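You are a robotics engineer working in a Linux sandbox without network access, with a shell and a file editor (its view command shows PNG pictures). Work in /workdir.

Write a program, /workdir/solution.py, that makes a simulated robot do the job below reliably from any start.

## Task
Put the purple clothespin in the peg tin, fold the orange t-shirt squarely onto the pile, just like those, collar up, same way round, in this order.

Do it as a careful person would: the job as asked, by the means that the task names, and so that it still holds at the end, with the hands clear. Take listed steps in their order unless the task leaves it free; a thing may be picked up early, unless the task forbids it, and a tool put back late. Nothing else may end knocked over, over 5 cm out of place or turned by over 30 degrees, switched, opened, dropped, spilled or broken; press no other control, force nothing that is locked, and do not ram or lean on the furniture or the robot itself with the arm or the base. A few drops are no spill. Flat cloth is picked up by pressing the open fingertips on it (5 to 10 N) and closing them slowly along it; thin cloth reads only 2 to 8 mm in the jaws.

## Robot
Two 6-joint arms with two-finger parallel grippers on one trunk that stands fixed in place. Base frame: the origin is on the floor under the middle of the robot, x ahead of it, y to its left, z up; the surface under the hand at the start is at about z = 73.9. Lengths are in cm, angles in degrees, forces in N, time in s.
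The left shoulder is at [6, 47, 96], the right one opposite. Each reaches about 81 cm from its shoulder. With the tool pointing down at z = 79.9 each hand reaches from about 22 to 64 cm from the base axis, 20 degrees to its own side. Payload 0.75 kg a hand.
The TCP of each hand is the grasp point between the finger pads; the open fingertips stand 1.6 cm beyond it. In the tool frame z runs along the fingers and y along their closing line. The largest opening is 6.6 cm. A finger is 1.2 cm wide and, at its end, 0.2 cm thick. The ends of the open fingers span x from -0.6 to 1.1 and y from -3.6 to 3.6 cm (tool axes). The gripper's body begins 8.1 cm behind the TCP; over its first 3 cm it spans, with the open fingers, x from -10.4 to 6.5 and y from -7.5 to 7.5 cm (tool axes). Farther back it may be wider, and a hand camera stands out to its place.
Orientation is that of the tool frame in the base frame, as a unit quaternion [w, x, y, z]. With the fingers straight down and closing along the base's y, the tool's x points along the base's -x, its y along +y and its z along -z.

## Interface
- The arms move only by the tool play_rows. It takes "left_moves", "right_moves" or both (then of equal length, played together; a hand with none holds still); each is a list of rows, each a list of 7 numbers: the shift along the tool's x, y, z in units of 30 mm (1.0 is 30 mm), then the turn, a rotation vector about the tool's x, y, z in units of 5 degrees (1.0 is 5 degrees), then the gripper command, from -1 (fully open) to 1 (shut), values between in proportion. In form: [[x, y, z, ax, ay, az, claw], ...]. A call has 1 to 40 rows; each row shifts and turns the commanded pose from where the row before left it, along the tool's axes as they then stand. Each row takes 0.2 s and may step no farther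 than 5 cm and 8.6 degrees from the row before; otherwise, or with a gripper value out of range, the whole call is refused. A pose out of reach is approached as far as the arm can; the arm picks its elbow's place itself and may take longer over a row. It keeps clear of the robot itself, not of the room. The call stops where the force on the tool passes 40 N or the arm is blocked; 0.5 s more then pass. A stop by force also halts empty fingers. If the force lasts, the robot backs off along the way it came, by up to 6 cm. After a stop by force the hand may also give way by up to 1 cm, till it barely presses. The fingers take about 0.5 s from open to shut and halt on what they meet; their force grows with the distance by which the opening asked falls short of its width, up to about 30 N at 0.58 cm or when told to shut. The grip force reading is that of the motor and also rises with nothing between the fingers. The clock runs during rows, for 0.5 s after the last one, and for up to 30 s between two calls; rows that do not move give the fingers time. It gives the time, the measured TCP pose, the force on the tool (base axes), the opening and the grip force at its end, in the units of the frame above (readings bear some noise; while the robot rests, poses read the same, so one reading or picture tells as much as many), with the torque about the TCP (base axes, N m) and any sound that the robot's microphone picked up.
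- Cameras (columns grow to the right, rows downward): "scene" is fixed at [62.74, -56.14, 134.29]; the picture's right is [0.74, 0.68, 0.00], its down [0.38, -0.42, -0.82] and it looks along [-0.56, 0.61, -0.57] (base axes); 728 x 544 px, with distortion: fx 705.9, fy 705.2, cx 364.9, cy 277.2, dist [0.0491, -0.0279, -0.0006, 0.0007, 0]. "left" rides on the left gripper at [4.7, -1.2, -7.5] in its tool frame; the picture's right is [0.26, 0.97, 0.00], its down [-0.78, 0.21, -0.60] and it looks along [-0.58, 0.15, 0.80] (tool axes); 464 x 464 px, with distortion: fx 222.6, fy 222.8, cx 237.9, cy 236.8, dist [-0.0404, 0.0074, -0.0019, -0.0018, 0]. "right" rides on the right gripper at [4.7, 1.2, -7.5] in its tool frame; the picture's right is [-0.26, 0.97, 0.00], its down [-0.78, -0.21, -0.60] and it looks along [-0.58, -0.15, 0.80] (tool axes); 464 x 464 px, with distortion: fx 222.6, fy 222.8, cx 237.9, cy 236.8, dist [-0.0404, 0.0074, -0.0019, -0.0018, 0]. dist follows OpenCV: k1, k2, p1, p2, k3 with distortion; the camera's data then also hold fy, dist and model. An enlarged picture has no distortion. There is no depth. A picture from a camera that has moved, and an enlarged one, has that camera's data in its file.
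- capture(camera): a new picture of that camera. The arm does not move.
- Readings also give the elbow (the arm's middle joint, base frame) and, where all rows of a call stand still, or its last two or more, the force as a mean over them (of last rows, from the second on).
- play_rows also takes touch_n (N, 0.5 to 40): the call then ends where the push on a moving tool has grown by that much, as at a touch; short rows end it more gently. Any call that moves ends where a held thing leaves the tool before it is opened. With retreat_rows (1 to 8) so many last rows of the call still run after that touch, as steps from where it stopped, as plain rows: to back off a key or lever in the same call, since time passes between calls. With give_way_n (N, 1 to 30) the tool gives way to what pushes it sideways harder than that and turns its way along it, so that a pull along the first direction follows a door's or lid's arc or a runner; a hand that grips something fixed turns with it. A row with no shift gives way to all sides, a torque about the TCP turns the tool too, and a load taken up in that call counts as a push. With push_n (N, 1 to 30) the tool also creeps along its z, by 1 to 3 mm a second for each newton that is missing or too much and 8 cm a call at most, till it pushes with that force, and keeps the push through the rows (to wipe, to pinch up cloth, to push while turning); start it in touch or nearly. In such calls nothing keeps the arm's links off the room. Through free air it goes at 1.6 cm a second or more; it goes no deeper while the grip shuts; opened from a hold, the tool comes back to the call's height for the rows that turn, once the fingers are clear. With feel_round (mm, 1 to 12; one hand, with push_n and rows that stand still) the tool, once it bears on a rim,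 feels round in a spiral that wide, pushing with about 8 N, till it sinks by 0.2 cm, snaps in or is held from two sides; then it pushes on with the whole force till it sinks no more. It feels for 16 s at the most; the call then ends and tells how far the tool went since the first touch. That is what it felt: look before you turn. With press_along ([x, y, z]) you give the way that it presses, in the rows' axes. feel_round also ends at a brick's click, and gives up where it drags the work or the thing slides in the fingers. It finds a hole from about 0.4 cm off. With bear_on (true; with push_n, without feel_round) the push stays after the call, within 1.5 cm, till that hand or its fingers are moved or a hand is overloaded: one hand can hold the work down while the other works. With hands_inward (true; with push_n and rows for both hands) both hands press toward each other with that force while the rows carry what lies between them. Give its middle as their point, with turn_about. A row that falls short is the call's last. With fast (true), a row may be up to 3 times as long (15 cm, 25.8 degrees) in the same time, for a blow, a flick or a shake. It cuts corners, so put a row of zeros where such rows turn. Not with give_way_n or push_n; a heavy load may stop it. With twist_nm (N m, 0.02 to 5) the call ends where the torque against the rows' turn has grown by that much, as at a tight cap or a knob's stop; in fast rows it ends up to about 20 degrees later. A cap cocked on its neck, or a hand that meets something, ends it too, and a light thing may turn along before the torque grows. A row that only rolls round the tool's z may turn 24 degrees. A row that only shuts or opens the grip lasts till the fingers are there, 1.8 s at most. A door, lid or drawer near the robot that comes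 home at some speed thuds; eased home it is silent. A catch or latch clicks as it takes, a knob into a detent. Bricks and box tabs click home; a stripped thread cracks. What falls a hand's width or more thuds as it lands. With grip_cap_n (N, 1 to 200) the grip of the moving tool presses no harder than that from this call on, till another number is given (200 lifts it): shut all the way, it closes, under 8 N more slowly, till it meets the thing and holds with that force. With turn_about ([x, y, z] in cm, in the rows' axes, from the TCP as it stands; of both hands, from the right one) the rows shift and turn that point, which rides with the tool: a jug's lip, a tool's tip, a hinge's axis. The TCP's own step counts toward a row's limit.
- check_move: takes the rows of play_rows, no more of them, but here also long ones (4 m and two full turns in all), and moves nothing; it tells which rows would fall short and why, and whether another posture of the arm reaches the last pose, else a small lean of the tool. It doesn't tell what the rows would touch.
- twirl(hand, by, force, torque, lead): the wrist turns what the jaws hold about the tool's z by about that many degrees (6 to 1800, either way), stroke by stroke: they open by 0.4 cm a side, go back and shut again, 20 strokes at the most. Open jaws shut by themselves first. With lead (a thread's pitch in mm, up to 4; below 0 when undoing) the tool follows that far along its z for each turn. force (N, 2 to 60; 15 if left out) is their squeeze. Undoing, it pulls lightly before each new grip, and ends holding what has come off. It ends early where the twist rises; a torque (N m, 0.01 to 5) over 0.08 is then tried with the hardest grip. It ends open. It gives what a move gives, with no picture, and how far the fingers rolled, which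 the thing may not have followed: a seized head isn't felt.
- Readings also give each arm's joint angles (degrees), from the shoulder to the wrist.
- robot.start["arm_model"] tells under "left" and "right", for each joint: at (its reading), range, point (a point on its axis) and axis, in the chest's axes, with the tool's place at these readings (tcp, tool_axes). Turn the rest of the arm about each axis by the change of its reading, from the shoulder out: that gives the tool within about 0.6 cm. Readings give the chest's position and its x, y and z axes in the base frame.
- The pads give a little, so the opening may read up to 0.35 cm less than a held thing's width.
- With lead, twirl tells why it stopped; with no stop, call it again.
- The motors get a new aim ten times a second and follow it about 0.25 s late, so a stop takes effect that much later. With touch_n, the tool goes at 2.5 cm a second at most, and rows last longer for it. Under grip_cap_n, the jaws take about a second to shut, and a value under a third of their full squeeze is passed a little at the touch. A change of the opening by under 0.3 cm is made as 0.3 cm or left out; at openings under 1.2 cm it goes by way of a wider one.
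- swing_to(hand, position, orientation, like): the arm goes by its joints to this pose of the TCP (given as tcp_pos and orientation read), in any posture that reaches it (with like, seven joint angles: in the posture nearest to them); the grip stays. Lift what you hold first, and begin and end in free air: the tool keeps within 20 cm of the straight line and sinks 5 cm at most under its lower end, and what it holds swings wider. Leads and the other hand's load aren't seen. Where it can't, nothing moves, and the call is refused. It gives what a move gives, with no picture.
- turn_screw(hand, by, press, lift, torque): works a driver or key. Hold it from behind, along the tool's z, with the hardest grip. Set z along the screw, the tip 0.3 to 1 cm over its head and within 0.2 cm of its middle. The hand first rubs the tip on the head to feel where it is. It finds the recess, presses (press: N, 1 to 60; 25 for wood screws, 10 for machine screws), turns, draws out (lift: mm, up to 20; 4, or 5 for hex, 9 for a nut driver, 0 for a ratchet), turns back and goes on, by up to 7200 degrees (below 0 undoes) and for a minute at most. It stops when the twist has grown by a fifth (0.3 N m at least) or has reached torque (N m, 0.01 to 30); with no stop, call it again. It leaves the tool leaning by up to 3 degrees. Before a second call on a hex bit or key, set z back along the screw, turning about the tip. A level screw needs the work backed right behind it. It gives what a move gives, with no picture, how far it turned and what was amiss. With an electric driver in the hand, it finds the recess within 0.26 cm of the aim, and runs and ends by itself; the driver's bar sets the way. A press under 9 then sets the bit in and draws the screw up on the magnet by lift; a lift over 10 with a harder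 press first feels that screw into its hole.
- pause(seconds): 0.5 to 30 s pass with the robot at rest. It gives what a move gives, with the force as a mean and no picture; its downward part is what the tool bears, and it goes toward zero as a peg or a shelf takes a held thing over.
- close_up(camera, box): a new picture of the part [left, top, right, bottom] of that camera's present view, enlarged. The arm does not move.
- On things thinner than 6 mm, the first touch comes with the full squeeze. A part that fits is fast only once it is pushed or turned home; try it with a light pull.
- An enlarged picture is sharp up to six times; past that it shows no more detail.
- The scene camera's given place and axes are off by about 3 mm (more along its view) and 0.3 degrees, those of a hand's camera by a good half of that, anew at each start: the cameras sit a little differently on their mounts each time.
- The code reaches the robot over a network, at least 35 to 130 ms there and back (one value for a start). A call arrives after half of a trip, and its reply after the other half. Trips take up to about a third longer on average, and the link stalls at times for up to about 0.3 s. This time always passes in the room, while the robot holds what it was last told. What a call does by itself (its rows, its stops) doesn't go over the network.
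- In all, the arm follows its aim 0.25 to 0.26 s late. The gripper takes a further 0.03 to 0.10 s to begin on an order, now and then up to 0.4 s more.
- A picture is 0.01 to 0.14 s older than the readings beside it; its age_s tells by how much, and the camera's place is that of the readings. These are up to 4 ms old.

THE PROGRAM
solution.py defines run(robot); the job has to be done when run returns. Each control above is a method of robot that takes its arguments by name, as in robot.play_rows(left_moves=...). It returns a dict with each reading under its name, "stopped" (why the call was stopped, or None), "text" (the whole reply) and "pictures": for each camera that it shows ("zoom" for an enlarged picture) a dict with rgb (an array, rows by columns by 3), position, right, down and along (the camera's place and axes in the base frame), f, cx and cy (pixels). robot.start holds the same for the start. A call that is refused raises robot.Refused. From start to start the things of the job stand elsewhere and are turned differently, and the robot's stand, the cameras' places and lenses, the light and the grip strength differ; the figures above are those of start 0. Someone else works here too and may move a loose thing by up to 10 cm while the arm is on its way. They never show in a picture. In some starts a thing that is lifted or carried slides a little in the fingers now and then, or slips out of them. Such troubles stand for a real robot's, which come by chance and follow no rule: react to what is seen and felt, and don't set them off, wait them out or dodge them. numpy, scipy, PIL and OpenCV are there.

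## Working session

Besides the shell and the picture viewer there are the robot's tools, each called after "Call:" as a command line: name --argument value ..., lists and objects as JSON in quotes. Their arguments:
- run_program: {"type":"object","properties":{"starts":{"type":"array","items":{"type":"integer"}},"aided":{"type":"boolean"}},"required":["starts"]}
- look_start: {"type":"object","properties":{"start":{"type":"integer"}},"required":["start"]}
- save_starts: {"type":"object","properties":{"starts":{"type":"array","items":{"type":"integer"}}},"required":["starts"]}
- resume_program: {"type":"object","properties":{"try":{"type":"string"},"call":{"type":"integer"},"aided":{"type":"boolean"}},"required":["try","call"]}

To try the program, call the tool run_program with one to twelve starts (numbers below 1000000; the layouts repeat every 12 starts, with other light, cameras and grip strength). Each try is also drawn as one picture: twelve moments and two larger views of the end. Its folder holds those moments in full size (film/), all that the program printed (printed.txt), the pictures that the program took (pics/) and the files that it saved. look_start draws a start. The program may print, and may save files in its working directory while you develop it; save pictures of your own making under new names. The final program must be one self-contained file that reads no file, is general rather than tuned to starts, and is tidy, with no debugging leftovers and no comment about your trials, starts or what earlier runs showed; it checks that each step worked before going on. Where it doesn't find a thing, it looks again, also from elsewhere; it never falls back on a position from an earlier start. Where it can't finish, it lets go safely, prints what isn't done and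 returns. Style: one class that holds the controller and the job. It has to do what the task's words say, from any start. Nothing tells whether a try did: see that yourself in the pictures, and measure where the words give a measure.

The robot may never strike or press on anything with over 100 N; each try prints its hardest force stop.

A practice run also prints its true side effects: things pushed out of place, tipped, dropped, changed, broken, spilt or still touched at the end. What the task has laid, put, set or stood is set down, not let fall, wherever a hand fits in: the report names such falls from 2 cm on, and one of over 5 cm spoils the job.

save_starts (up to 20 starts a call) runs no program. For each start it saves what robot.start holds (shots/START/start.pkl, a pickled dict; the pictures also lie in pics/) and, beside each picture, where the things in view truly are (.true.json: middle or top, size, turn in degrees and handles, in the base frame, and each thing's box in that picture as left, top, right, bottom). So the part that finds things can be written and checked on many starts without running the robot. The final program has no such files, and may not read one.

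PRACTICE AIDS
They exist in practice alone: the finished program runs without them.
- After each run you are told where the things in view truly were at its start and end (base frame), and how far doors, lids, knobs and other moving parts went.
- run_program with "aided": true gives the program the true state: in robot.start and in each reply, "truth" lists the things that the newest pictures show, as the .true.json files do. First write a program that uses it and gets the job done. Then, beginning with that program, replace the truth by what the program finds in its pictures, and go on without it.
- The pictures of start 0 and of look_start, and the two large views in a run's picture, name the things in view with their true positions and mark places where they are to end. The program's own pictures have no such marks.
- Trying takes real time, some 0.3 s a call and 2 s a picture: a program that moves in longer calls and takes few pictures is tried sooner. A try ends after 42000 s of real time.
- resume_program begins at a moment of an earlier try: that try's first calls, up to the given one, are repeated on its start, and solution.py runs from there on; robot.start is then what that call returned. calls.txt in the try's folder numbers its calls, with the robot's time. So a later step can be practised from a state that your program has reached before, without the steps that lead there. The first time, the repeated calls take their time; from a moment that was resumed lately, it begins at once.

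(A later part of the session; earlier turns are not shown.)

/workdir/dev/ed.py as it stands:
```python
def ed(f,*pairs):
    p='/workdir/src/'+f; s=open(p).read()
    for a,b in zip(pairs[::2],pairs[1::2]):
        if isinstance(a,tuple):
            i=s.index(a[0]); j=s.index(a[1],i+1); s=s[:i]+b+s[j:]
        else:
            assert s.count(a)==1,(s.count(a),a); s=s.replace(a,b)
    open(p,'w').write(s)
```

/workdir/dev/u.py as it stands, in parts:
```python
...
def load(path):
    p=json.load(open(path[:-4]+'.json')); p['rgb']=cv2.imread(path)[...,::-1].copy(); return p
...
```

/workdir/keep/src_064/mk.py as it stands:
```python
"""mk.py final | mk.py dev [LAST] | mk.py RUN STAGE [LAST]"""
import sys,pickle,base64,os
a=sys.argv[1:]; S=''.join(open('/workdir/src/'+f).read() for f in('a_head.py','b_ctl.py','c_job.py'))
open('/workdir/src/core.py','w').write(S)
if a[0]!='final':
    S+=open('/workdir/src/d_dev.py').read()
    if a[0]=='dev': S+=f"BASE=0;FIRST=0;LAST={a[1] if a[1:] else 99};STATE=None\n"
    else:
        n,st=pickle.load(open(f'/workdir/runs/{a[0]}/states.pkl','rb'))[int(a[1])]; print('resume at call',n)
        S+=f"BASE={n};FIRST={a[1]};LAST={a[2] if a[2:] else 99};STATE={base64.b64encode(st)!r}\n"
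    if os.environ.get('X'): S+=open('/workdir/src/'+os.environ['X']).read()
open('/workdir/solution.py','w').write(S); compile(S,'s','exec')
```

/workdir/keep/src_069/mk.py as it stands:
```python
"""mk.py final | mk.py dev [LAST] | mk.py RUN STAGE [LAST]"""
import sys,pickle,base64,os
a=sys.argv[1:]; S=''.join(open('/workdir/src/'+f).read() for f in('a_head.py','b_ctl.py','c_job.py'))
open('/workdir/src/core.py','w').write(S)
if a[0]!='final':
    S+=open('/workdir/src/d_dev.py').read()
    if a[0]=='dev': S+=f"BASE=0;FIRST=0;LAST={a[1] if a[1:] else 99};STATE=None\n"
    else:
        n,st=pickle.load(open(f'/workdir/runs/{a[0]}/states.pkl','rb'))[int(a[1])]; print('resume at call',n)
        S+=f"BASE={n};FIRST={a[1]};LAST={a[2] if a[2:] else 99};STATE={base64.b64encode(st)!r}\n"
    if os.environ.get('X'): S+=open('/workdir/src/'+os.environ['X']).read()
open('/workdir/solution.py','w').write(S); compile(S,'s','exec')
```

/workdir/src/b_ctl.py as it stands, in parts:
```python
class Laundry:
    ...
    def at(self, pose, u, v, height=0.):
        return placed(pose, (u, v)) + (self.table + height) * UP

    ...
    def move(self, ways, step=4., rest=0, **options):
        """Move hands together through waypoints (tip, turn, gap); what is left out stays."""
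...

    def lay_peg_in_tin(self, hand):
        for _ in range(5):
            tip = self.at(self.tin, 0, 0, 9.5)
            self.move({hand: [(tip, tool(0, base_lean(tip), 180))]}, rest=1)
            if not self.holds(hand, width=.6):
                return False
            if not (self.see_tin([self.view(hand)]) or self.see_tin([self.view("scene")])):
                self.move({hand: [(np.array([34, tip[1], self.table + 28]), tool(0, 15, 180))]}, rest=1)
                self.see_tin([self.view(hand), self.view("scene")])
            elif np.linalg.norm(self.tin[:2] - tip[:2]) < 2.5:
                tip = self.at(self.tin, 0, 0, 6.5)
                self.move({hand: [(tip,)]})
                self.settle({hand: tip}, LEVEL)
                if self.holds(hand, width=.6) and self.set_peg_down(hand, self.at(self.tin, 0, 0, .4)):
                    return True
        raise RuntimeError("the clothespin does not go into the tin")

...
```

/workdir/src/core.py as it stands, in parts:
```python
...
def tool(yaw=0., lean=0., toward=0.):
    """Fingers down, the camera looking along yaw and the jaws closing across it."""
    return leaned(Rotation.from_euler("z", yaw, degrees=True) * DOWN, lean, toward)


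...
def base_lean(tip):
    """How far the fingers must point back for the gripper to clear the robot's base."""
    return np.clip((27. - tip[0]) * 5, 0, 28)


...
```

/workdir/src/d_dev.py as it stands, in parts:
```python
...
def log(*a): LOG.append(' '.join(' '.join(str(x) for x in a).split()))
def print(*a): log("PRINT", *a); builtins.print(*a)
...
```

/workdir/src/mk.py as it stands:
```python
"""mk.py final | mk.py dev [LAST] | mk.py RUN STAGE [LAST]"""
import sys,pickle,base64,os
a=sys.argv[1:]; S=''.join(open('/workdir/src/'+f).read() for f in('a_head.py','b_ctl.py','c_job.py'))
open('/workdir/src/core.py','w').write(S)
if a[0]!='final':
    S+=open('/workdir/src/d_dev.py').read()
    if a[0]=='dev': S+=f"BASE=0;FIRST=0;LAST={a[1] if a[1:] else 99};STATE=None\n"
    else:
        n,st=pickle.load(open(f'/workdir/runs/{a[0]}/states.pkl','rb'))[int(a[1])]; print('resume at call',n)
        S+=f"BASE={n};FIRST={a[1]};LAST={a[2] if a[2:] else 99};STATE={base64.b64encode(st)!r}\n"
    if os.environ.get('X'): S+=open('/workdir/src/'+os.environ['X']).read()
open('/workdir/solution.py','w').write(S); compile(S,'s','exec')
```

```bash
cd /workdir; for s in 120002 120007 120004; do echo == $s; awk '/INJECT/{p=1} p' runs/070_start$s/log.txt | grep -E "INJECT|FIT|STAGE|PRINT|drag<|folded child" | cut -c1-150 | head -24; done; cat dev/x63.py
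```

```text
== 120002
INJECT 5 1 right 0.75
FIT shirt [ 60.1 -43.3 -22.1 21. 14.1] cov 0.97 out 0.00 guess [ 61.5 -43.2 -25.2]
197 drag<stack_packet t=253.0 | r [ 71.6 -18.3 75.2] d=[ 0.6 -0.7 -1.1] l=36 F=[-9 -4 3] g=2.2/0
FIT pile [ 55.4 -50.5 -32.7 20.6 18.7] cov 0.79 out 0.00 guess [ 55.2 -50.8 -31. ]
FIT shirt [ 63.6 -29.4 -5.5 20.7 7.7] cov 0.36 out 0.24 guess [ 67.5 -25. -22.1]
PRINT Stopped because the folded t-shirt could not be carried onto the pile. Not done: laying it on the pile; making it smooth and square there
== 120007
INJECT 5 1 right 0.78
FIT shirt [ 49.1 -36.9 2.6 22.6 17.2] cov 0.90 out 0.00 guess [ 47.1 -38. -1.5]
200 drag<stack_packet t=251.6 | r [ 50.8 -11.6 74.9] d=[ 1.6 -1.5 -1.6] l=2 F=[-6 -7 5] g=2.14/0
FIT pile [ 47.8 -50.6 -3.9 20.5 18.9] cov 0.30 out 0.00 guess [ 48.1 -46.6 -8.2]
FIT pile [ 47.8 -50.7 -3.5 20.5 18.9] cov 0.31 out 0.00 guess [ 48. -46.7 -6.5]
FIT pile [ 47.8 -50.5 -3.5 20.5 18.9] cov 0.31 out 0.00 guess [ 48. -46.7 -6.5]
PRINT Stopped because the pile cannot be made out. Not done: laying it on the pile; making it smooth and square there
== 120004
INJECT 5 1 right 0.85
STAGE 6 square_up call 198 table 72.98 squint [1.6 0.1 1.6] [ 2.3 -1.7 -2.5] w=1490
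FIT shirt [ 37.5 -34.8 55.9 -31.2 57. -47. 39.8 -48.5] cov 0.93 out 0.00 guess [ 35.7 -39. 54.9]
212 drag<square_up t=284.4 | r [ 45.7 -51.1 78. ] d=[0.6 0.6 0.5] l=1 F=[-2 2 3] g=2.23/0
TRUE folded child t-shirt [49.9, -46.1, 76.1] -65.0
TRUE folded child t-shirt [49.6, -45.9, 74.0] -68.0
FIT shirt [ 36.9 -38.9 53.4 -31.3 59.2 -47.7 42.2 -53.1] cov 0.92 out 0.00 guess [ 35.7 -39. 54.9]
222 drag<square_up t=295.9 | r [ 58.2 -48.8 77.7] d=[0.6 0.6 0.1] l=1 F=[-3 1 2] g=2.19/0
FIT shirt [ 37.1 -38.1 54.2 -32.1 60.2 -48.8 41.9 -52.8] cov 0.93 out 0.00 guess [ 35.7 -39. 54.9]
233 drag<square_up t=309.0 | r [ 45. -51.9 78. ] d=[0.8 0.7 0.5] l=2 F=[-3 2 4] g=2.21/1
TRUE folded child t-shirt [49.9, -46.3, 76.1] -64.0
TRUE folded child t-shirt [49.6, -46.1, 74.0] -67.0
FIT shirt [ 36.2 -39.2 53.3 -32.2 60.6 -48.8 42.4 -54.7] cov 0.92 out 0.00 guess [ 35.7 -39. 54.9]
"""x63.py RUNNO|RUN.. STAGE: scene orthos after an injected loss"""
from ev import *
T=[]; st=int(sys.argv[-1]); N=4
for r in ([a for a in sys.argv[1:] if 'start' in a] or runs(sys.argv[1])):
    L=open(f'/workdir/runs/{r}/log.txt').read().split('\n'); S=pickle.load(open(f'/workdir/runs/{r}/states.pkl','rb'))
    inj=[i for i,l in enumerate(L) if l.startswith(f'INJECT {st}')]
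    if not inj: continue
    n0=int(L[inj[0]+1].split()[0]); n1=S[st+1][0] if st+1 in S else 9999
    row=[]
    for k,v in raw(r):
        if isinstance(k,int) and n0<=k<=n1 and 'pic' in v and v['pic']['f']>500:
            im=ortho(dec(v['pic']),74.8,12,72,-26,36,s=3.2); cv2.putText(im,f"{r[9:]} {L[inj[0]][9:]}" if not row else str(k),(3,12),0,.45,(255,255,255)); row.append(im)
    row=row[:N]; T+=row+[0*row[0]]*(N-len(row))
sheet(T,2*N)
```

```bash
cd /workdir/dev; cat > /tmp/e.py <<'EOF'
from ed import ed
ed('b_ctl.py', '''            tip = self.at(self.tin, 0, 0, 9.5)
''','''            expected, tip = self.tin, self.at(self.tin, 2.7, 0, 9.5)    # right above it, the fingers hide it
''','''            elif np.linalg.norm(self.tin[:2] - tip[:2]) < 2.5:
                tip = self.at(self.tin, 0, 0, 6.5)
                self.move({hand: [(tip,)]})
''','''            elif np.linalg.norm(self.tin - expected) < 2:
                tip = self.at(self.tin, 0, 0, 6.5)
                self.move({hand: [(tip, tool(0, base_lean(tip), 180))]})
''','''    def lay_peg_in_tin(self, hand):
        for _ in range(5):''','''    def lay_peg_in_tin(self, hand):
        for _ in range(7):''')
EOF
PYTHONPATH=. python3 /tmp/e.py; cd ..; python3 src/mk.py dev; python3 -c "
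import random; random.seed(5)
print([random.randrange(1000,83000)*12+k for k in range(12)])
print([random.randrange(1000,83000)*12+k for k in range(12)])
print([random.randrange(1000,83000)*12+k for k in range(12)])
print([random.randrange(1000,83000)*12+k for k in range(12)])
print([random.randrange(1000,83000)*12+k for k in range(12)])
print([random.randrange(1000,83000)*12+k for k in range(12)])"
```

```text
[991728, 413773, 575918, 845679, 57616, 744365, 403722, 93559, 258704, 190065, 596782, 749783]
[399816, 610873, 867254, 172383, 914728, 404165, 32622, 352891, 653972, 451593, 298390, 624539]
[263028, 125137, 230258, 983907, 983164, 711665, 211278, 220003, 14792, 20361, 341446, 350927]
[272868, 273853, 467030, 505323, 324820, 860129, 334086, 297739, 321668, 614757, 481954, 45935]
[580092, 664585, 273026, 241167, 426940, 114449, 533958, 485995, 960608, 933921, 17326, 949403]
[543456, 115837, 499514, 570915, 493396, 768149, 508698, 302623, 768896, 755241, 289018, 101663]
```

Call:
run_program --starts '[120000,413773,575918,845679,57616,744365,403722,93559,258704,190065,596782,749783]' --aided true

```text
start 120000: the program ran to its end; ended at 276 s after 203 calls; force stops 0; side effects: none; picture: runs/071_start120000/film.png
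truly, at the start (base frame, cm): purple clothespin middle [25.2, 35.2, 74.8], turned -132.0 degrees; peg tin top [24.5, -24.8, 74.8], turned -178.0 degrees; orange t-shirt middle [44.4, 4.1, 74.6], its own corners (two of the hem, then the upper outer ends) [[22.8, -14.5, 74.5], [19.8, 18.6, 74.6], [53.5, 30.3, 74.6], [58.1, -19.9, 74.7]], the middle of its top edge [64.6, 6.0, 74.5], 100% lying open; clothespin jaw middle [24.6, 35.6, 74.8], turned to -0.0 degrees (shut 0.0, open 14.0); peg tin middle [24.5, -24.8, 76.3], turned -88.0 degrees
truly, at the end (base frame, cm): purple clothespin middle [24.5, -25.6, 75.2], turned 174.0 degrees; peg tin top [24.5, -24.8, 74.8], turned -178.0 degrees; orange t-shirt middle [46.8, -40.4, 79.7], its own corners (two of the hem, then the upper outer ends) [[53.5, -38.5, 79.8], [54.3, -40.7, 79.4], [50.5, -35.2, 79.4], [54.1, -44.5, 80.5]], the middle of its top edge [58.0, -37.5, 78.7], 27% lying open; folded child t-shirt middle [48.0, -40.1, 77.5], turned -72.0 degrees; folded child t-shirt middle [47.9, -39.2, 75.3], turned -75.0 degrees; peg tin middle [24.5, -24.8, 76.3], turned -88.0 degrees; clothespin jaw middle [24.5, -24.8, 75.2], turned to -0.0 degrees (shut 0.0, open 14.0); rag carton middle [66.4, -64.2, 80.3], turned -80.0 degrees; mending carton middle [56.0, 63.4, 80.3], turned -90.0 degrees
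truly, parts that move: clothespin jaw turns from 0 (shut) to 14 (open) degrees: -0 at the start, -0 to -0 on the way, -0 at the end

start 413773: the program ran to its end; ended at 280 s after 204 calls; force stops 0; side effects: none; picture: runs/071_start413773/film.png
truly, at the start (base frame, cm): purple clothespin middle [29.1, 24.8, 73.8], turned 60.0 degrees; peg tin top [26.7, -49.7, 73.7], turned -179.0 degrees; orange t-shirt middle [46.8, -11.1, 73.5], its own corners (two of the hem, then the upper outer ends) [[22.4, -25.9, 73.5], [24.9, 7.3, 73.5], [60.1, 13.3, 73.6], [56.4, -37.1, 73.6]], the middle of its top edge [67.0, -12.6, 73.5], 100% lying open; folded child t-shirt middle [50.0, -51.2, 76.4], turned -111.0 degrees; folded child t-shirt middle [49.9, -50.8, 74.3], turned -113.0 degrees; peg tin middle [26.7, -49.7, 75.3], turned -89.0 degrees; clothespin jaw middle [29.9, 24.5, 73.8], turned to -0.0 degrees (shut 0.0, open 14.0)
truly, at the end (base frame, cm): purple clothespin middle [27.2, -49.7, 74.2], turned -179.0 degrees; peg tin top [26.7, -49.7, 73.7], turned -179.0 degrees; orange t-shirt middle [49.3, -51.4, 78.6], its own corners (two of the hem, then the upper outer ends) [[57.6, -50.0, 78.4], [53.8, -58.2, 78.8], [54.5, -49.1, 78.3], [54.9, -55.3, 78.5]], the middle of its top edge [59.6, -56.3, 77.6], 30% lying open; folded child t-shirt middle [50.0, -51.2, 76.4], turned -111.0 degrees; folded child t-shirt middle [49.9, -50.8, 74.3], turned -113.0 degrees; peg tin middle [26.7, -49.7, 75.3], turned -89.0 degrees; clothespin jaw middle [27.1, -48.9, 74.2], turned to -0.0 degrees (shut 0.0, open 14.0); rag carton middle [59.8, -83.2, 79.3], turned -89.0 degrees; mending carton middle [69.3, 44.4, 79.3], turned -99.0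 degrees
truly, parts that move: clothespin jaw turns from 0 (shut) to 14 (open) degrees: -0 at the start, -0 to -0 on the way, -0 at the end

start 575918: the program ran to its end; ended at 276 s after 205 calls; force stops 0; side effects: none; picture: runs/071_start575918/film.png
truly, at the start (base frame, cm): purple clothespin middle [38.0, 25.7, 74.7], turned -161.0 degrees; peg tin top [33.8, -42.2, 74.6], turned 170.0 degrees; orange t-shirt middle [47.2, -10.3, 74.4], its own corners (two of the hem, then the upper outer ends) [[22.8, -25.1, 74.4], [25.5, 8.1, 74.4], [60.6, 13.9, 74.5], [56.6, -36.4, 74.5]], the middle of its top edge [67.4, -11.9, 74.4], 100% lying open; peg tin middle [33.8, -42.2, 76.2], turned -100.0 degrees; clothespin jaw middle [37.7, 26.4, 74.7], turned to -0.0 degrees (shut 0.0, open 14.0); folded child t-shirt middle [55.9, -51.3, 77.3], turned -122.0 degrees; folded child t-shirt middle [55.8, -50.4, 75.2], turned -125.0 degrees
truly, at the end (base frame, cm): purple clothespin middle [33.4, -42.1, 75.1], turned -180.0 degrees; peg tin top [33.8, -42.2, 74.6], turned 170.0 degrees; orange t-shirt middle [55.3, -50.8, 79.7], its own corners (two of the hem, then the upper outer ends) [[61.7, -52.7, 79.3], [59.4, -56.0, 79.2], [59.1, -49.0, 79.3], [56.9, -59.3, 80.5]], the middle of its top edge [64.8, -57.2, 78.5], 27% lying open; folded child t-shirt middle [55.9, -51.3, 77.3], turned -122.0 degrees; folded child t-shirt middle [55.8, -50.4, 75.2], turned -125.0 degrees; peg tin middle [33.8, -42.2, 76.2], turned -100.0 degrees; clothespin jaw middle [33.3, -41.3, 75.1], turned to -0.0 degrees (shut 0.0, open 14.0); rag carton middle [60.1, -81.5, 80.2], turned -90.0 degrees; mending carton middle [71.9, 46.0, 80.2],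 turned -100.0 degrees
truly, parts that move: clothespin jaw turns from 0 (shut) to 14 (open) degrees: -0 at the start, -0 to -0 on the way, -0 at the end

start 845679: the program ran to its end; ended at 280 s after 213 calls; force stops 0; side effects: none; picture: runs/071_start845679/film.png
truly, at the start (base frame, cm): purple clothespin middle [31.1, 38.0, 75.3], turned 16.0 degrees; peg tin top [30.7, -22.7, 75.3], turned 176.0 degrees; orange t-shirt middle [48.1, 8.2, 75.1], its own corners (two of the hem, then the upper outer ends) [[25.9, -9.7, 75.0], [24.0, 23.5, 75.1], [58.1, 34.1, 75.1], [61.0, -16.3, 75.1]], the middle of its top edge [68.3, 9.4, 75.0], 100% lying open; clothespin jaw middle [31.4, 37.2, 75.3], turned to -0.0 degrees (shut 0.0, open 14.0); peg tin middle [30.7, -22.7, 76.9], turned -94.0 degrees
truly, at the end (base frame, cm): purple clothespin middle [30.6, -22.4, 75.7], turned 0.0 degrees; peg tin top [30.7, -22.8, 75.3], turned 176.0 degrees; orange t-shirt middle [55.7, -36.6, 80.3], its own corners (two of the hem, then the upper outer ends) [[62.5, -33.9, 80.0], [61.3, -35.3, 80.0], [59.0, -33.7, 79.9], [62.1, -40.9, 81.4]], the middle of its top edge [66.9, -33.9, 79.5], 26% lying open; folded child t-shirt middle [56.1, -36.2, 78.0], turned -74.0 degrees; folded child t-shirt middle [56.0, -35.3, 75.8], turned -76.0 degrees; rag carton middle [70.5, -61.6, 80.8], turned -82.0 degrees; peg tin middle [30.7, -22.8, 76.9], turned -94.0 degrees; clothespin jaw middle [30.7, -23.2, 75.7], turned to -0.0 degrees (shut 0.0, open 14.0)
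truly, parts that move: clothespin jaw turns from 0 (shut) to 14 (open) degrees: -0 at the start, -0 to -0 on the way, -0 at the end

start 57616: the program ran to its end; ended at 280 s after 216 calls; force stops 0; side effects: none; picture: runs/071_start57616/film.png
truly, at the start (base frame, cm): purple clothespin middle [37.2, 35.0, 73.5], turned -107.0 degrees; peg tin top [27.3, -31.2, 73.5], turned -174.0 degrees; orange t-shirt middle [44.5, -4.2, 73.3], its own corners (two of the hem, then the upper outer ends) [[21.8, -21.6, 73.2], [20.8, 11.7, 73.3], [55.1, 21.4, 73.3], [56.7, -29.0, 73.3]], the middle of its top edge [64.7, -3.5, 73.2], 100% lying open; peg tin middle [27.3, -31.2, 75.0], turned -84.0 degrees; clothespin jaw middle [36.4, 35.2, 73.5], turned to -0.0 degrees (shut 0.0, open 14.0); folded child t-shirt middle [49.1, -44.4, 76.2], turned -74.0 degrees; folded child t-shirt middle [48.9, -43.5, 74.0], turned -77.0 degrees
truly, at the end (base frame, cm): purple clothespin middle [27.0, -31.3, 73.9], turned -4.0 degrees; peg tin top [27.3, -31.2, 73.5], turned -174.0 degrees; orange t-shirt middle [48.4, -44.4, 78.4], its own corners (two of the hem, then the upper outer ends) [[54.1, -40.3, 78.8], [55.6, -44.9, 78.1], [51.7, -39.4, 78.1], [55.2, -47.3, 79.0]], the middle of its top edge [59.9, -41.5, 77.3], 28% lying open; folded child t-shirt middle [49.1, -44.4, 76.2], turned -74.0 degrees; folded child t-shirt middle [48.9, -43.5, 74.0], turned -77.0 degrees; clothespin jaw middle [27.1, -32.1, 73.9], turned to -0.0 degrees (shut 0.0, open 14.0); peg tin middle [27.3, -31.2, 75.0], turned -84.0 degrees; mending carton middle [62.5, 55.8, 79.0], turned -93.0 degrees; rag carton middle [66.6, -72.2, 79.0], turned -83.0 degrees
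truly, parts that move: clothespin jaw turns from 0 (shut) to 14 (open) degrees: -0 at the start, -0 to -0 on the way, -0 at the end

start 744365: the program ran to its end; ended at 294 s after 227 calls; force stops 0; side effects: none; picture: runs/071_start744365/film.png
truly, at the start (base frame, cm): purple clothespin middle [26.3, 36.7, 75.2], turned -52.0 degrees; peg tin top [33.4, -22.3, 75.1], turned -174.0 degrees; orange t-shirt middle [49.7, 8.4, 74.9], its own corners (two of the hem, then the upper outer ends) [[28.3, -10.5, 74.9], [25.0, 22.7, 74.9], [58.6, 34.6, 75.0], [63.6, -15.6, 75.0]], the middle of its top edge [69.8, 10.4, 74.9], 100% lying open; clothespin jaw middle [25.8, 36.1, 75.2], turned to -0.0 degrees (shut 0.0, open 14.0); peg tin middle [33.4, -22.3, 76.7], turned -84.0 degrees
truly, at the end (base frame, cm): purple clothespin middle [33.3, -22.1, 75.6], turned 0.0 degrees; orange t-shirt middle [55.7, -27.3, 79.9], its own corners (two of the hem, then the upper outer ends) [[61.8, -23.6, 79.8], [63.0, -30.9, 79.8], [59.0, -22.3, 79.8], [62.8, -31.1, 80.6]], the middle of its top edge [68.1, -26.9, 79.0], 30% lying open; folded child t-shirt middle [56.6, -28.0, 77.8], turned -86.0 degrees; folded child t-shirt middle [56.4, -27.9, 75.7], turned -89.0 degrees; peg tin middle [33.4, -22.3, 76.7], turned -84.0 degrees; clothespin jaw middle [33.4, -22.9, 75.6], turned to -0.0 degrees (shut 0.0, open 14.0); rag carton middle [76.1, -58.6, 80.7], turned -79.0 degrees
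truly, parts that move: clothespin jaw turns from 0 (shut) to 14 (open) degrees: -0 at the start, -0 to 0.4 on the way, -0 at the end

start 403722: the program ran to its end; ended at 262 s after 206 calls; force stops 0; side effects: none; picture: runs/071_start403722/film.png
truly, at the start (base frame, cm): purple clothespin middle [44.2, 34.0, 74.4], turned -143.0 degrees; peg tin top [24.6, -33.2, 74.3], turned 168.0 degrees; orange t-shirt middle [45.9, 3.0, 74.1], its own corners (two of the hem, then the upper outer ends) [[23.6, -14.9, 74.1], [21.8, 18.4, 74.1], [56.0, 28.8, 74.2], [58.7, -21.6, 74.2]], the middle of its top edge [66.1, 4.1, 74.0], 100% lying open; peg tin middle [24.6, -33.2, 75.9], turned -102.0 degrees; clothespin jaw middle [43.6, 34.6, 74.4], turned to -0.0 degrees (shut 0.0, open 14.0); folded child t-shirt middle [53.0, -40.2, 77.0], turned -66.0 degrees; folded child t-shirt middle [52.7, -40.0, 74.9], turned -68.0 degrees
truly, at the end (base frame, cm): purple clothespin middle [24.0, -33.2, 74.8], turned -176.0 degrees; peg tin top [24.7, -33.2, 74.3], turned 168.0 degrees; orange t-shirt middle [52.0, -40.2, 79.3], its own corners (two of the hem, then the upper outer ends) [[56.6, -36.0, 78.9], [58.6, -39.7, 78.9], [53.2, -34.2, 78.9], [60.1, -42.7, 80.2]], the middle of its top edge [63.2, -36.4, 78.2], 28% lying open; folded child t-shirt middle [53.0, -40.2, 77.0], turned -66.0 degrees; folded child t-shirt middle [52.7, -40.0, 74.9], turned -68.0 degrees; rag carton middle [62.4, -66.3, 79.9], turned -84.0 degrees; peg tin middle [24.7, -33.2, 75.9], turned -102.0 degrees; clothespin jaw middle [23.9, -32.4, 74.8], turned to -0.0 degrees (shut 0.0, open 14.0); mending carton middle [61.0, 61.7, 79.9], turned -94.0 degrees
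truly, parts that move: clothespin jaw turns from 0 (shut) to 14 (open) degrees: -0 at the start, -0 to -0 on the way, -0 at the end

start 93559: the program ran to its end; ended at 283 s after 203 calls; force stops 0; side effects: none; picture: runs/071_start93559/film.png
truly, at the start (base frame, cm): purple clothespin middle [34.4, 32.3, 75.0], turned 114.0 degrees; peg tin top [26.0, -37.4, 75.0], turned 167.0 degrees; orange t-shirt middle [43.0, 0.4, 74.8], its own corners (two of the hem, then the upper outer ends) [[19.7, -16.0, 74.7], [20.1, 17.3, 74.8], [54.8, 25.5, 74.8], [54.2, -25.0, 74.9]], the middle of its top edge [63.3, 0.2, 74.7], 100% lying open; clothespin jaw middle [35.1, 32.8, 75.0], turned to -0.0 degrees (shut 0.0, open 14.0); peg tin middle [26.0, -37.4, 76.6], turned -103.0 degrees; folded child t-shirt middle [48.7, -42.5, 77.7], turned -93.0 degrees; folded child t-shirt middle [48.5, -42.4, 75.6], turned -95.0 degrees
truly, at the end (base frame, cm): purple clothespin middle [25.7, -37.2, 75.4], turned -176.0 degrees; peg tin top [26.2, -37.3, 75.0], turned 167.0 degrees; orange t-shirt middle [47.5, -42.9, 79.9], its own corners (two of the hem, then the upper outer ends) [[54.7, -41.0, 79.8], [53.9, -46.0, 79.6], [52.5, -40.9, 79.6], [53.2, -47.1, 80.7]], the middle of its top edge [59.6, -43.1, 78.9], 30% lying open; folded child t-shirt middle [48.7, -42.5, 77.7], turned -93.0 degrees; folded child t-shirt middle [48.5, -42.4, 75.6], turned -95.0 degrees; peg tin middle [26.2, -37.3, 76.6], turned -103.0 degrees; clothespin jaw middle [25.6, -36.4, 75.4], turned to -0.0 degrees (shut 0.0, open 14.0); rag carton middle [63.3, -71.3, 80.6], turned -85.0 degrees; mending carton middle [63.0, 56.7, 80.6], turned -95.0 degrees
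truly, parts that move: clothespin jaw turns from 0 (shut) to 14 (open) degrees: -0 at the start, -0 to -0 on the way, -0 at the end

start 258704: the program ran to its end; ended at 271 s after 211 calls; force stops 0; side effects: none; picture: runs/071_start258704/film.png
truly, at the start (base frame, cm): purple clothespin middle [28.4, 46.8, 73.7], turned -62.0 degrees; peg tin top [30.3, -25.0, 73.6], turned 168.0 degrees; orange t-shirt middle [50.4, 11.2, 73.4], its own corners (two of the hem, then the upper outer ends) [[29.0, -7.8, 73.4], [25.6, 25.3, 73.4], [59.2, 37.4, 73.5], [64.3, -12.8, 73.5]], the middle of its top edge [70.5, 13.2, 73.3], 100% lying open; peg tin middle [30.3, -25.0, 75.2], turned -102.0 degrees; clothespin jaw middle [27.7, 46.4, 73.7], turned to -0.0 degrees (shut 0.0, open 14.0)
truly, at the end (base frame, cm): purple clothespin middle [29.8, -24.1, 74.1], turned 2.0 degrees; peg tin top [30.3, -25.0, 73.6], turned 168.0 degrees; orange t-shirt middle [54.8, -36.5, 78.6], its own corners (two of the hem, then the upper outer ends) [[61.7, -34.6, 78.3], [61.2, -40.9, 78.5], [58.1, -35.8, 77.8], [58.5, -41.2, 79.5]], the middle of its top edge [65.6, -38.6, 77.5], 28% lying open; folded child t-shirt middle [55.0, -36.7, 76.3], turned -98.0 degrees; folded child t-shirt middle [54.9, -36.9, 74.2], turned -100.0 degrees; peg tin middle [30.3, -25.0, 75.2], turned -102.0 degrees; clothespin jaw middle [29.9, -24.9, 74.1], turned to -0.0 degrees (shut 0.0, open 14.0); rag carton middle [66.6, -62.3, 79.2], turned -84.0 degrees; mending carton middle [64.1, 65.7, 79.2], turned -94.0 degrees
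truly, parts that move: clothespin jaw turns from 0 (shut) to 14 (open) degrees: -0 at the start, -0 to -0 on the way, -0 at the end

start 190065: the program ran to its end; ended at 254 s after 192 calls; force stops 0; side effects: none; picture: runs/071_start190065/film.png
truly, at the start (base frame, cm): purple clothespin middle [38.7, 24.7, 74.8], turned -160.0 degrees; peg tin top [31.1, -35.1, 74.8], turned -177.0 degrees; orange t-shirt middle [43.0, -3.7, 74.6], its own corners (two of the hem, then the upper outer ends) [[21.6, -22.5, 74.5], [18.4, 10.6, 74.5], [52.0, 22.5, 74.6], [56.9, -27.7, 74.6]], the middle of its top edge [63.2, -1.8, 74.5], 100% lying open; peg tin middle [31.1, -35.1, 76.3], turned -87.0 degrees; clothespin jaw middle [38.3, 25.4, 74.8], turned to -0.0 degrees (shut 0.0, open 14.0); folded child t-shirt middle [54.0, -44.1, 77.4], turned -100.0 degrees; folded child t-shirt middle [53.8, -43.8, 75.3], turned -103.0 degrees
truly, at the end (base frame, cm): purple clothespin middle [31.4, -35.6, 75.2], turned 176.0 degrees; orange t-shirt middle [52.4, -44.3, 79.8], its own corners (two of the hem, then the upper outer ends) [[60.2, -43.4, 79.8], [59.0, -48.9, 79.6], [56.5, -39.9, 79.4], [58.2, -47.7, 80.0]], the middle of its top edge [63.4, -45.9, 78.6], 28% lying open; folded child t-shirt middle [54.0, -44.1, 77.4], turned -100.0 degrees; folded child t-shirt middle [53.8, -43.8, 75.3], turned -103.0 degrees; peg tin middle [31.1, -35.1, 76.3], turned -87.0 degrees; clothespin jaw middle [31.3, -34.8, 75.2], turned to -0.0 degrees (shut 0.0, open 14.0); mending carton middle [55.5, 57.1, 80.3], turned -89.0 degrees; rag carton middle [69.4, -70.1, 80.3], turned -79.0 degrees
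truly, parts that move: clothespin jaw turns from 0 (shut) to 14 (open) degrees: -0 at the start, -0 to -0 on the way, -0 at the end

start 596782: the program ran to its end; ended at 269 s after 215 calls; force stops 0; side effects: none; picture: runs/071_start596782/film.png
truly, at the start (base frame, cm): purple clothespin middle [29.5, 20.2, 75.1], turned 17.0 degrees; peg tin top [32.9, -38.8, 75.0], turned -163.0 degrees; orange t-shirt middle [49.9, 0.9, 74.8], its own corners (two of the hem, then the upper outer ends) [[26.9, -15.9, 74.8], [26.6, 17.4, 74.8], [61.2, 26.2, 74.9], [61.6, -24.3, 74.9]], the middle of its top edge [70.2, 1.0, 74.8], 100% lying open; clothespin jaw middle [29.8, 19.5, 75.1], turned to -0.0 degrees (shut 0.0, open 14.0); peg tin middle [32.9, -38.8, 76.6], turned -73.0 degrees; folded child t-shirt middle [57.8, -42.6, 77.7], turned -80.0 degrees; folded child t-shirt middle [57.8, -41.7, 75.6], turned -83.0 degrees
truly, at the end (base frame, cm): purple clothespin middle [32.8, -36.3, 75.5], turned 8.0 degrees; peg tin top [32.5, -38.2, 75.0], turned -165.0 degrees; orange t-shirt middle [57.3, -43.0, 80.0], its own corners (two of the hem, then the upper outer ends) [[63.9, -37.3, 79.7], [65.1, -45.8, 80.2], [58.3, -39.1, 79.4], [63.2, -48.3, 80.8]], the middle of its top edge [68.0, -41.2, 79.0], 28% lying open; folded child t-shirt middle [57.8, -42.6, 77.7], turned -80.0 degrees; folded child t-shirt middle [57.8, -41.7, 75.6], turned -83.0 degrees; peg tin middle [32.5, -38.2, 76.6], turned -75.0 degrees; clothespin jaw middle [33.0, -37.1, 75.5], turned to -0.0 degrees (shut 0.0, open 14.0); rag carton middle [68.8, -70.0, 80.6], turned -84.0 degrees; mending carton middle [67.9, 58.0, 80.6], turned -95.0 degrees
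truly, parts that move: clothespin jaw turns from 0 (shut) to 14 (open) degrees: -0 at the start, -0 to 2 on the way, -0 at the end

start 749783: the program ran to its end; ended at 283 s after 206 calls; force stops 0; side effects: none; picture: runs/071_start749783/film.png
truly, at the start (base frame, cm): purple clothespin middle [52.8, 24.0, 73.8], turned 88.0 degrees; peg tin top [33.3, -41.8, 73.8], turned 179.0 degrees; orange t-shirt middle [50.6, -12.0, 73.6], its own corners (two of the hem, then the upper outer ends) [[26.6, -27.5, 73.5], [28.3, 5.8, 73.6], [63.4, 12.6, 73.6], [60.7, -37.8, 73.6]], the middle of its top edge [70.8, -13.1, 73.5], 100% lying open; peg tin middle [33.3, -41.8, 75.4], turned -91.0 degrees; clothespin jaw middle [53.6, 24.1, 73.8], turned to -0.0 degrees (shut 0.0, open 14.0)
truly, at the end (base frame, cm): purple clothespin middle [32.9, -41.9, 74.2], turned -177.0 degrees; peg tin top [33.3, -41.8, 73.8], turned 179.0 degrees; orange t-shirt middle [54.4, -55.7, 78.8], its own corners (two of the hem, then the upper outer ends) [[60.9, -51.1, 78.5], [60.2, -57.9, 78.3], [59.1, -51.3, 78.4], [59.9, -60.5, 79.5]], the middle of its top edge [65.2, -55.4, 77.7], 28% lying open; folded child t-shirt middle [54.3, -55.1, 76.5], turned -87.0 degrees; folded child t-shirt middle [54.3, -54.3, 74.3], turned -90.0 degrees; peg tin middle [33.3, -41.8, 75.4], turned -91.0 degrees; clothespin jaw middle [32.8, -41.1, 74.2], turned to -0.0 degrees (shut 0.0, open 14.0); rag carton middle [64.2, -83.2, 79.3], turned -90.0 degrees
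truly, parts that move: clothespin jaw turns from 0 (shut) to 14 (open) degrees: -0 at the start, -0 to -0 on the way, -0 at the end
```

```bash
cd /workdir; grep -v "TRUE orange" runs/071_start596782/log.txt | awk '/STAGE 1/{exit} {print}' | tail -32 | cut -c1-150; cd dev; python3 ev.py 071
```

```text
48 lay_peg_in_tin<put_peg_away t=51.7 | r [ 35.5 -39.3 84.9] d=[-0.1 0.2 0.5] l=1 F=[3 0 0] g=1.26/14
TRUE purple clothespin [36.2, -39.2, 85.0] 9.0
49 lay_peg_in_tin<put_peg_away right t=
TRUE purple clothespin [36.3, -39.2, 85.0] 9.0
FIT tin [ 32.5 -37.6] cov 0.83 out 0.00 guess [ 32.5 -37.1]
50 lay_peg_in_tin<put_peg_away t=52.8 | r [ 35. -37.7 84.9] d=[-0.1 -0.1 0.5] l=0 F=[ 0 -1 0] g=1.26/13
TRUE purple clothespin [35.8, -37.6, 85.0] 9.0
51 lay_peg_in_tin<put_peg_away right t=
FIT tin [ 32.2 -37.5] cov 0.97 out 0.00 guess [ 32.5 -37.2]
52 lay_peg_in_tin<put_peg_away t=54.0 | r [ 32.5 -37.3 82. ] d=[0.3 0.1 0.6] l=1 F=[0 0 1] g=1.26/14
TRUE purple clothespin [33.3, -37.1, 82.1] 10.0
53 settle<lay_peg_in_tin t=54.8 | r [ 32.1 -37.5 81.7] d=[ 0.3 0.1 -0.1] l=1 F=[1 0 0] g=1.26/14
TRUE purple clothespin [32.9, -37.2, 81.8] 10.0
54 set_peg_down<lay_peg_in_tin t=55.9 | r [ 32.3 -37.3 77.8] d=[0.4 0.3 0.5] l=1 F=[2 0 1] g=1.26/14
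TRUE purple clothespin [32.9, -36.9, 77.9] 10.0
55 press<set_peg_down t=57.5 | r [ 32.2 -37.3 76.9] d=[ 0.4 0.3 -0.7] l=1 F=[1 0 1] g=1.26/14
TRUE purple clothespin [32.9, -36.9, 77.1] 10.0
56 press<set_peg_down t=58.7 | r [ 32.3 -37.3 76.3] d=[ 0.4 0.3 -0. ] l=1 F=[1 0 1] g=1.26/14
TRUE purple clothespin [32.9, -36.8, 76.6] 10.0
57 press<set_peg_down t=59.9 | r [ 32.3 -37.3 75.8] d=[ 0.4 0.3 -0. ] l=1 F=[1 0 1] g=1.26/13
TRUE purple clothespin [32.9, -36.8, 76.1] 10.0
58 press<set_peg_down t=61.0 | r [ 32.3 -37.3 75.4] d=[0.5 0.3 0.1] l=1 F=[1 0 2] g=1.26/14
TRUE purple clothespin [32.9, -36.7, 75.6] 10.0
59 press<set_peg_down t=62.8 | r [ 32.4 -37.2 75.2] d=[0.5 0.3 0.3] l=1 F=[ 0 -2 9] g=1.26/14
TRUE purple clothespin [32.9, -36.7, 75.5] 9.0
60 set_peg_down<lay_peg_in_tin t=64.0 | r [ 31.9 -37.4 75.1] d=[ 0.1 0.2 -0.1] l=0 F=[ 1 0 -2] g=2.75/0
TRUE purple clothespin [32.8, -36.3, 75.5] 7.0
TRUE peg tin [32.5, -38.2, 76.6] -75.0
61 rise<set_peg_down t=65.2 | r [ 31.3 -37.6 84.4] d=[-0.5 -0.1 -0.5] l=1 F=[ 0 -1 -2] g=2.75/0
TRUE purple clothespin [32.8, -36.3, 75.5] 8.0
62 put_peg_away right t=
FIT tin [ 31.6 -37.5] cov 0.89 out 0.00 guess [ 32.1 -37.6]
start57616 mid [-0.7  0.2  1.2] neck [11.2 -0.2] top 3.1 Q [-10.7  -7.4] [10.5 -9.2] [10.2  9.4] [-10.7   9.1]
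start93559 mid [-1.2 -0.5  1.2] neck [10.9 -0. ] top 3.4 Q [-11.3  -8.9] [  9.5 -10.7] [9.7 9.3] [-11.3   9.4]
start120000 mid [-1.2  0.1  1.2] neck [10.3 -0.6] top 3.4 Q [-11.1  -7.5] [  8.6 -10. ] [10.   8.8] [-10.9   9. ]
start190065 mid [-1.5 -0.5  1.3] neck [ 9.6 -0.1] top 3.7 Q [-10.  -10.1] [ 9.2 -8.7] [ 8.1 10.3] [-12.    7.6]
start258704 mid [-0.2  0.2  1.3] neck [10.8 -0.4] top 4.1 Q [-10.7  -7.7] [10.1 -8.9] [11.5  8.4] [-10.1   9.4]
start403722 mid [-0.9  0.4  1.3] neck [10.9 -0.7] top 3.5 Q [-11.5  -7. ] [ 9.1 -8.8] [10.9  8.9] [-11.1   9.4]
start413773 mid [-0.6 -0.4  1.2] neck [10.8 -1.3] top 3.7 Q [-9.9 -9.7] [ 9.7 -9.8] [ 9.9 10.1] [-10.8   8.5]
start575918 mid [-0.8  0.1  1.3] neck [10.7 -0.3] top 3.3 Q [-10.9  -7.4] [ 9.1 -8.3] [11.1  8.2] [-11.    8.9]
start596782 mid [-0.6 -0.3  1.2] neck [10.3 -0.4] top 3.8 Q [-10.7  -8.9] [ 9.7 -7.3] [10.6  8.3] [-11.    8.1]
start744365 mid [-0.8  0.8  1. ] neck [11.5  0.3] top 3.7 Q [-10.8  -8. ] [ 9.7 -8.4] [10.2  9.9] [-11.8   9.4]
start749783 mid [ 0.1 -0.6  1.3] neck [10.9 -0.9] top 3.9 Q [-9.  -8.9] [10.2 -8.7] [11.8  7.8] [-10.2   8.1]
start845679 mid [-0.5 -0.3  1.3] neck [11.  -0.8] top 3.4 Q [-10.5  -7.5] [ 9.3 -9.2] [10.9  7.9] [-10.3   8.9]
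```

View /workdir/pics/a.png

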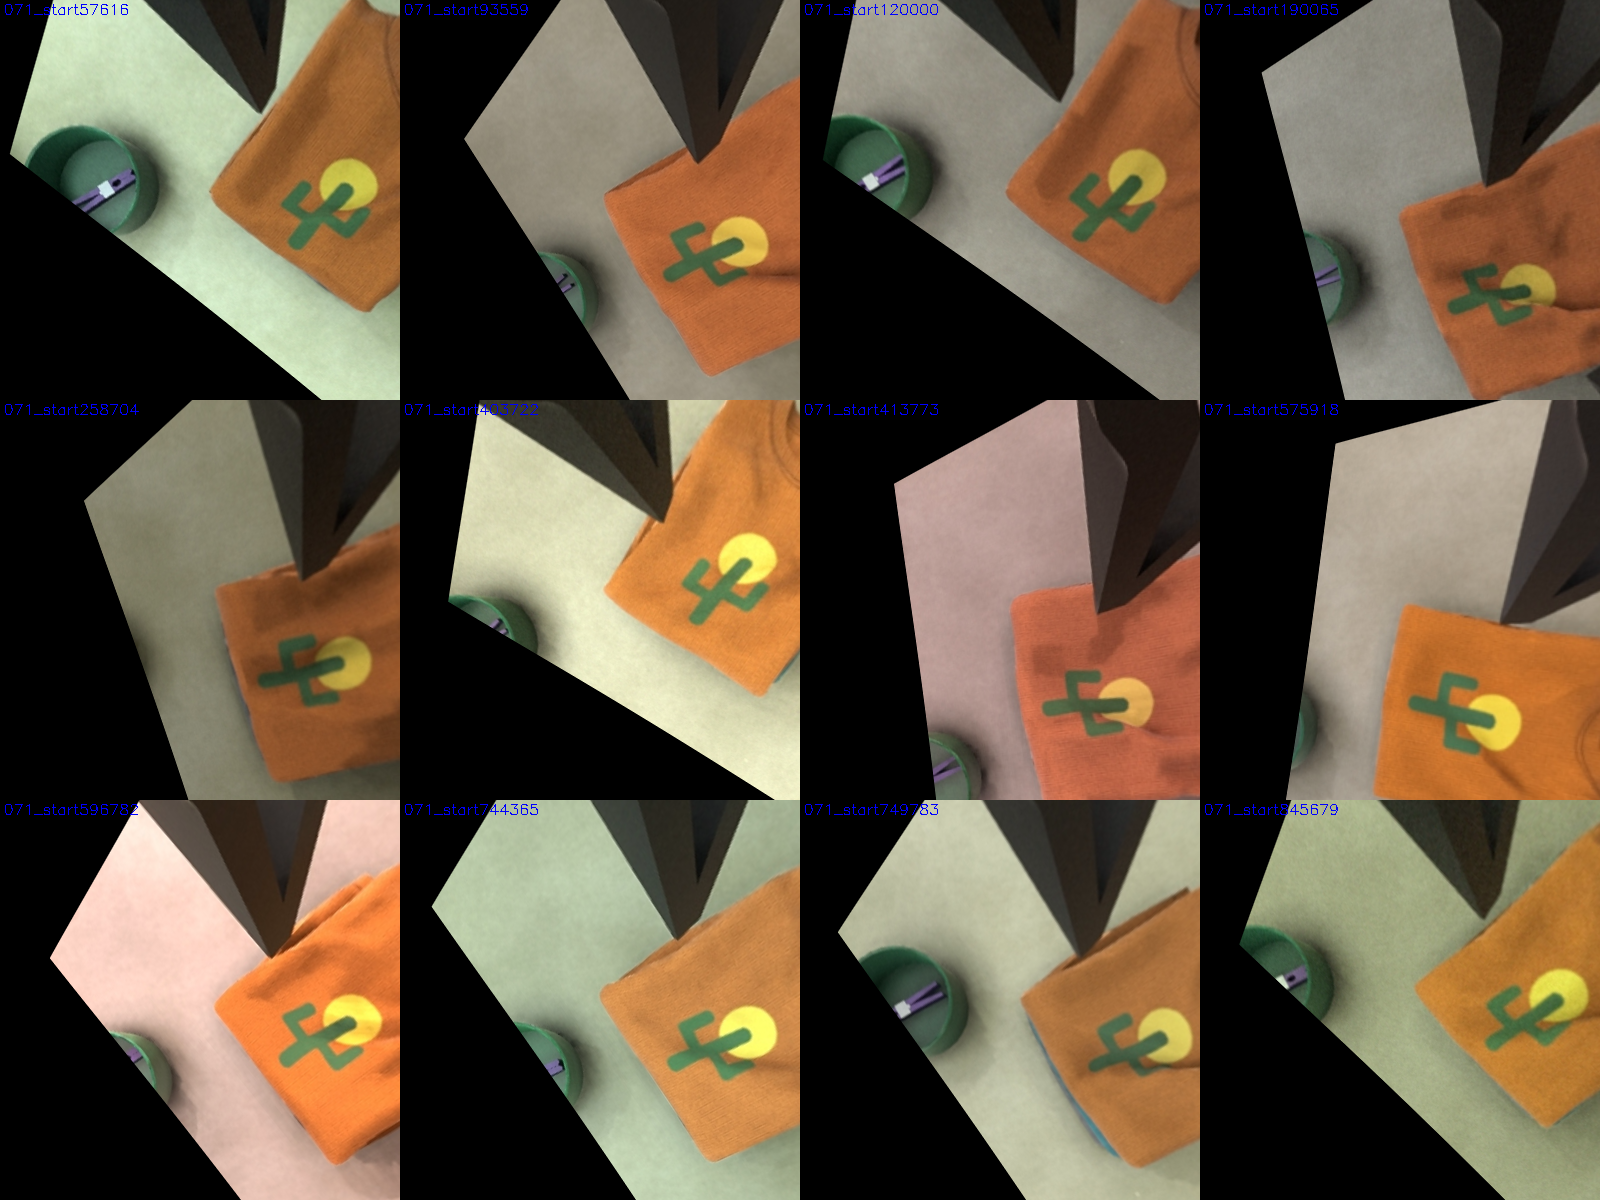

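```bash
cd /workdir; grep "STAGE 2" runs/071_start596782/log.txt; cat > dev/tin3.py <<'EOF'
import glob,re,numpy as np
rows=[]
for f in sorted(glob.glob('/workdir/runs/0[4567]*/log.txt')):
    t=p=None; n=0; pend=False
    for l in open(f):
        m=re.match(r'TRUE peg tin \[([-\d.]+), ([-\d.]+)',l)
        if m: t=np.array(m.groups(),float)
        m=re.match(r'TRUE purple clothespin \[([-\d.]+), ([-\d.]+)',l)
        if m: p=np.array(m.groups(),float)
        if 'set_peg_down<lay' in l and 'g=1' in l: pend=True; tip=np.array(re.search(r'\| . \[ ?([-\d.]+) +([-\d.]+)',l).groups(),float)
        if pend and 'press<set_peg' in l:
            pend=False; n+=1
            if t is not None: rows.append((f.split('/')[-2],n,(p-t).round(1),(p-tip).round(1)))
A=np.array([r[2] for r in rows]); print(len(A),A.mean(0),A.std(0))
for r in sorted(rows,key=lambda r:-np.hypot(abs(r[2][0])+3.6,abs(r[2][1])+.6))[:10]: print(*r,np.hypot(abs(r[2][0])+3.6,abs(r[2][1])+.6).round(1))
print([r for r in rows if r[1]>1])
print([r[2] for r in rows if r[0][:3]=='071'])
EOF
python3 dev/tin3.py; python3 - <<'EOF'
import json,glob
for f in glob.glob('/workdir/shots/0/pics/*scene*.true.json'):
    d=json.load(open(f))
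    for x in (d if isinstance(d,list) else d.get('things',d)):
        if 'tin' in x['name'] or 'pin' in x['name']: print(x)
EOF
```

```text
STAGE 2 fold_second_side call 111 table 74.88 squint [ 0.9 0.8 -3.5] [-5.4 -0.2 3.9] w=578
119 [-0.2394958   0.17394958] [0.25178972 0.47429066]
047_start83406 1 [-0.8  0.2] [ 0.2 -0.8] 4.5
067_start622803 1 [-0.8 -0.1] [-0.9  0.6] 4.5
063_start444130 1 [-0.5  1.1] [0.2 0.3] 4.4
069_start314410 1 [-0.5  1. ] [0.4 0.2] 4.4
071_start596782 1 [0.  1.9] [0.6 0.4] 4.4
071_start403722 1 [-0.7 -0.2] [-0.3 -1.2] 4.4
071_start258704 1 [-0.5  0.9] [-0.1  1.3] 4.4
056_start480010 1 [0.1 1.7] [0.5 0.4] 4.4
065_start36005 1 [-0.7  0.1] [-0.7  0.1] 4.4
051_start15608 1 [-0.6  0.5] [0.2 1.2] 4.3
[]
[array([-0.2, -1. ]), array([ 0.2, -0.6]), array([-0.5,  0.9]), array([-0.7, -0.2]), array([ 0.4, -0.1]), array([-0.4,  0. ]), array([-0.3, -0.1]), array([0. , 1.9]), array([-0.2,  0.1]), array([-0.5, -0.1]), array([-0.2,  0.3]), array([-0.3,  0.1])]
{'name': 'purple clothespin', 'centre': [25.2, 35.2, 74.3], 'size': [7.2, 0.8, 1.0], 'yaw': -132.0, 'tilt': 0, 'foot_top_z': [73.9, 74.8], 'box': [562, 250, 610, 262]}
{'name': 'peg tin', 'top': [24.5, -24.8, 74.3], 'size': [6.8, 6.8], 'yaw': -178.0}
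{'name': 'peg tin', 'centre': [24.5, -24.8, 75.9], 'size': [10.4, 10.1, 4.0], 'yaw': -88.0, 'tilt': 0, 'foot_top_z': [73.9, 77.9], 'box': [244, 423, 347, 529]}
{'name': 'clothespin jaw', 'centre': [24.6, 35.6, 74.3], 'moves': 'turns', 'axis': [0.0, 0.0, -1.0], 'pivot': [25.0, 35.4, 73.9], 'now': -0.0, 'shut_open': [0.0, 14.0], 'box': [561, 249, 607, 259]}
```

```bash
cd /workdir; python3 src/mk.py final; wc solution.py; awk 'length>120{print FILENAME": "FNR": "length}' solution.py; python3 -m pyflakes solution.py 2>&1 | head; python3 - <<'EOF'
import ast,re
s=open('/workdir/solution.py').read(); t=ast.parse(s)
names=[n.name for n in ast.walk(t) if isinstance(n,ast.FunctionDef)]+[x.id for n in t.body if isinstance(n,ast.Assign) for x in ast.walk(n.targets[0]) if isinstance(x,ast.Name)]
print('unused:',[n for n in names if len(re.findall(r'\b'+n+r'\b',s))<2])
print(re.findall(r'truth|open\(|pickle|import os|print\(',s))
EOF
cp solution.py keep/final_072.py; rm -rf keep/src_072; cp -r src keep/src_072
```

```text
 1075  6983 56428 solution.py
python3.13: No module named pyflakes
unused: ['run', '__init__']
['print(']
```

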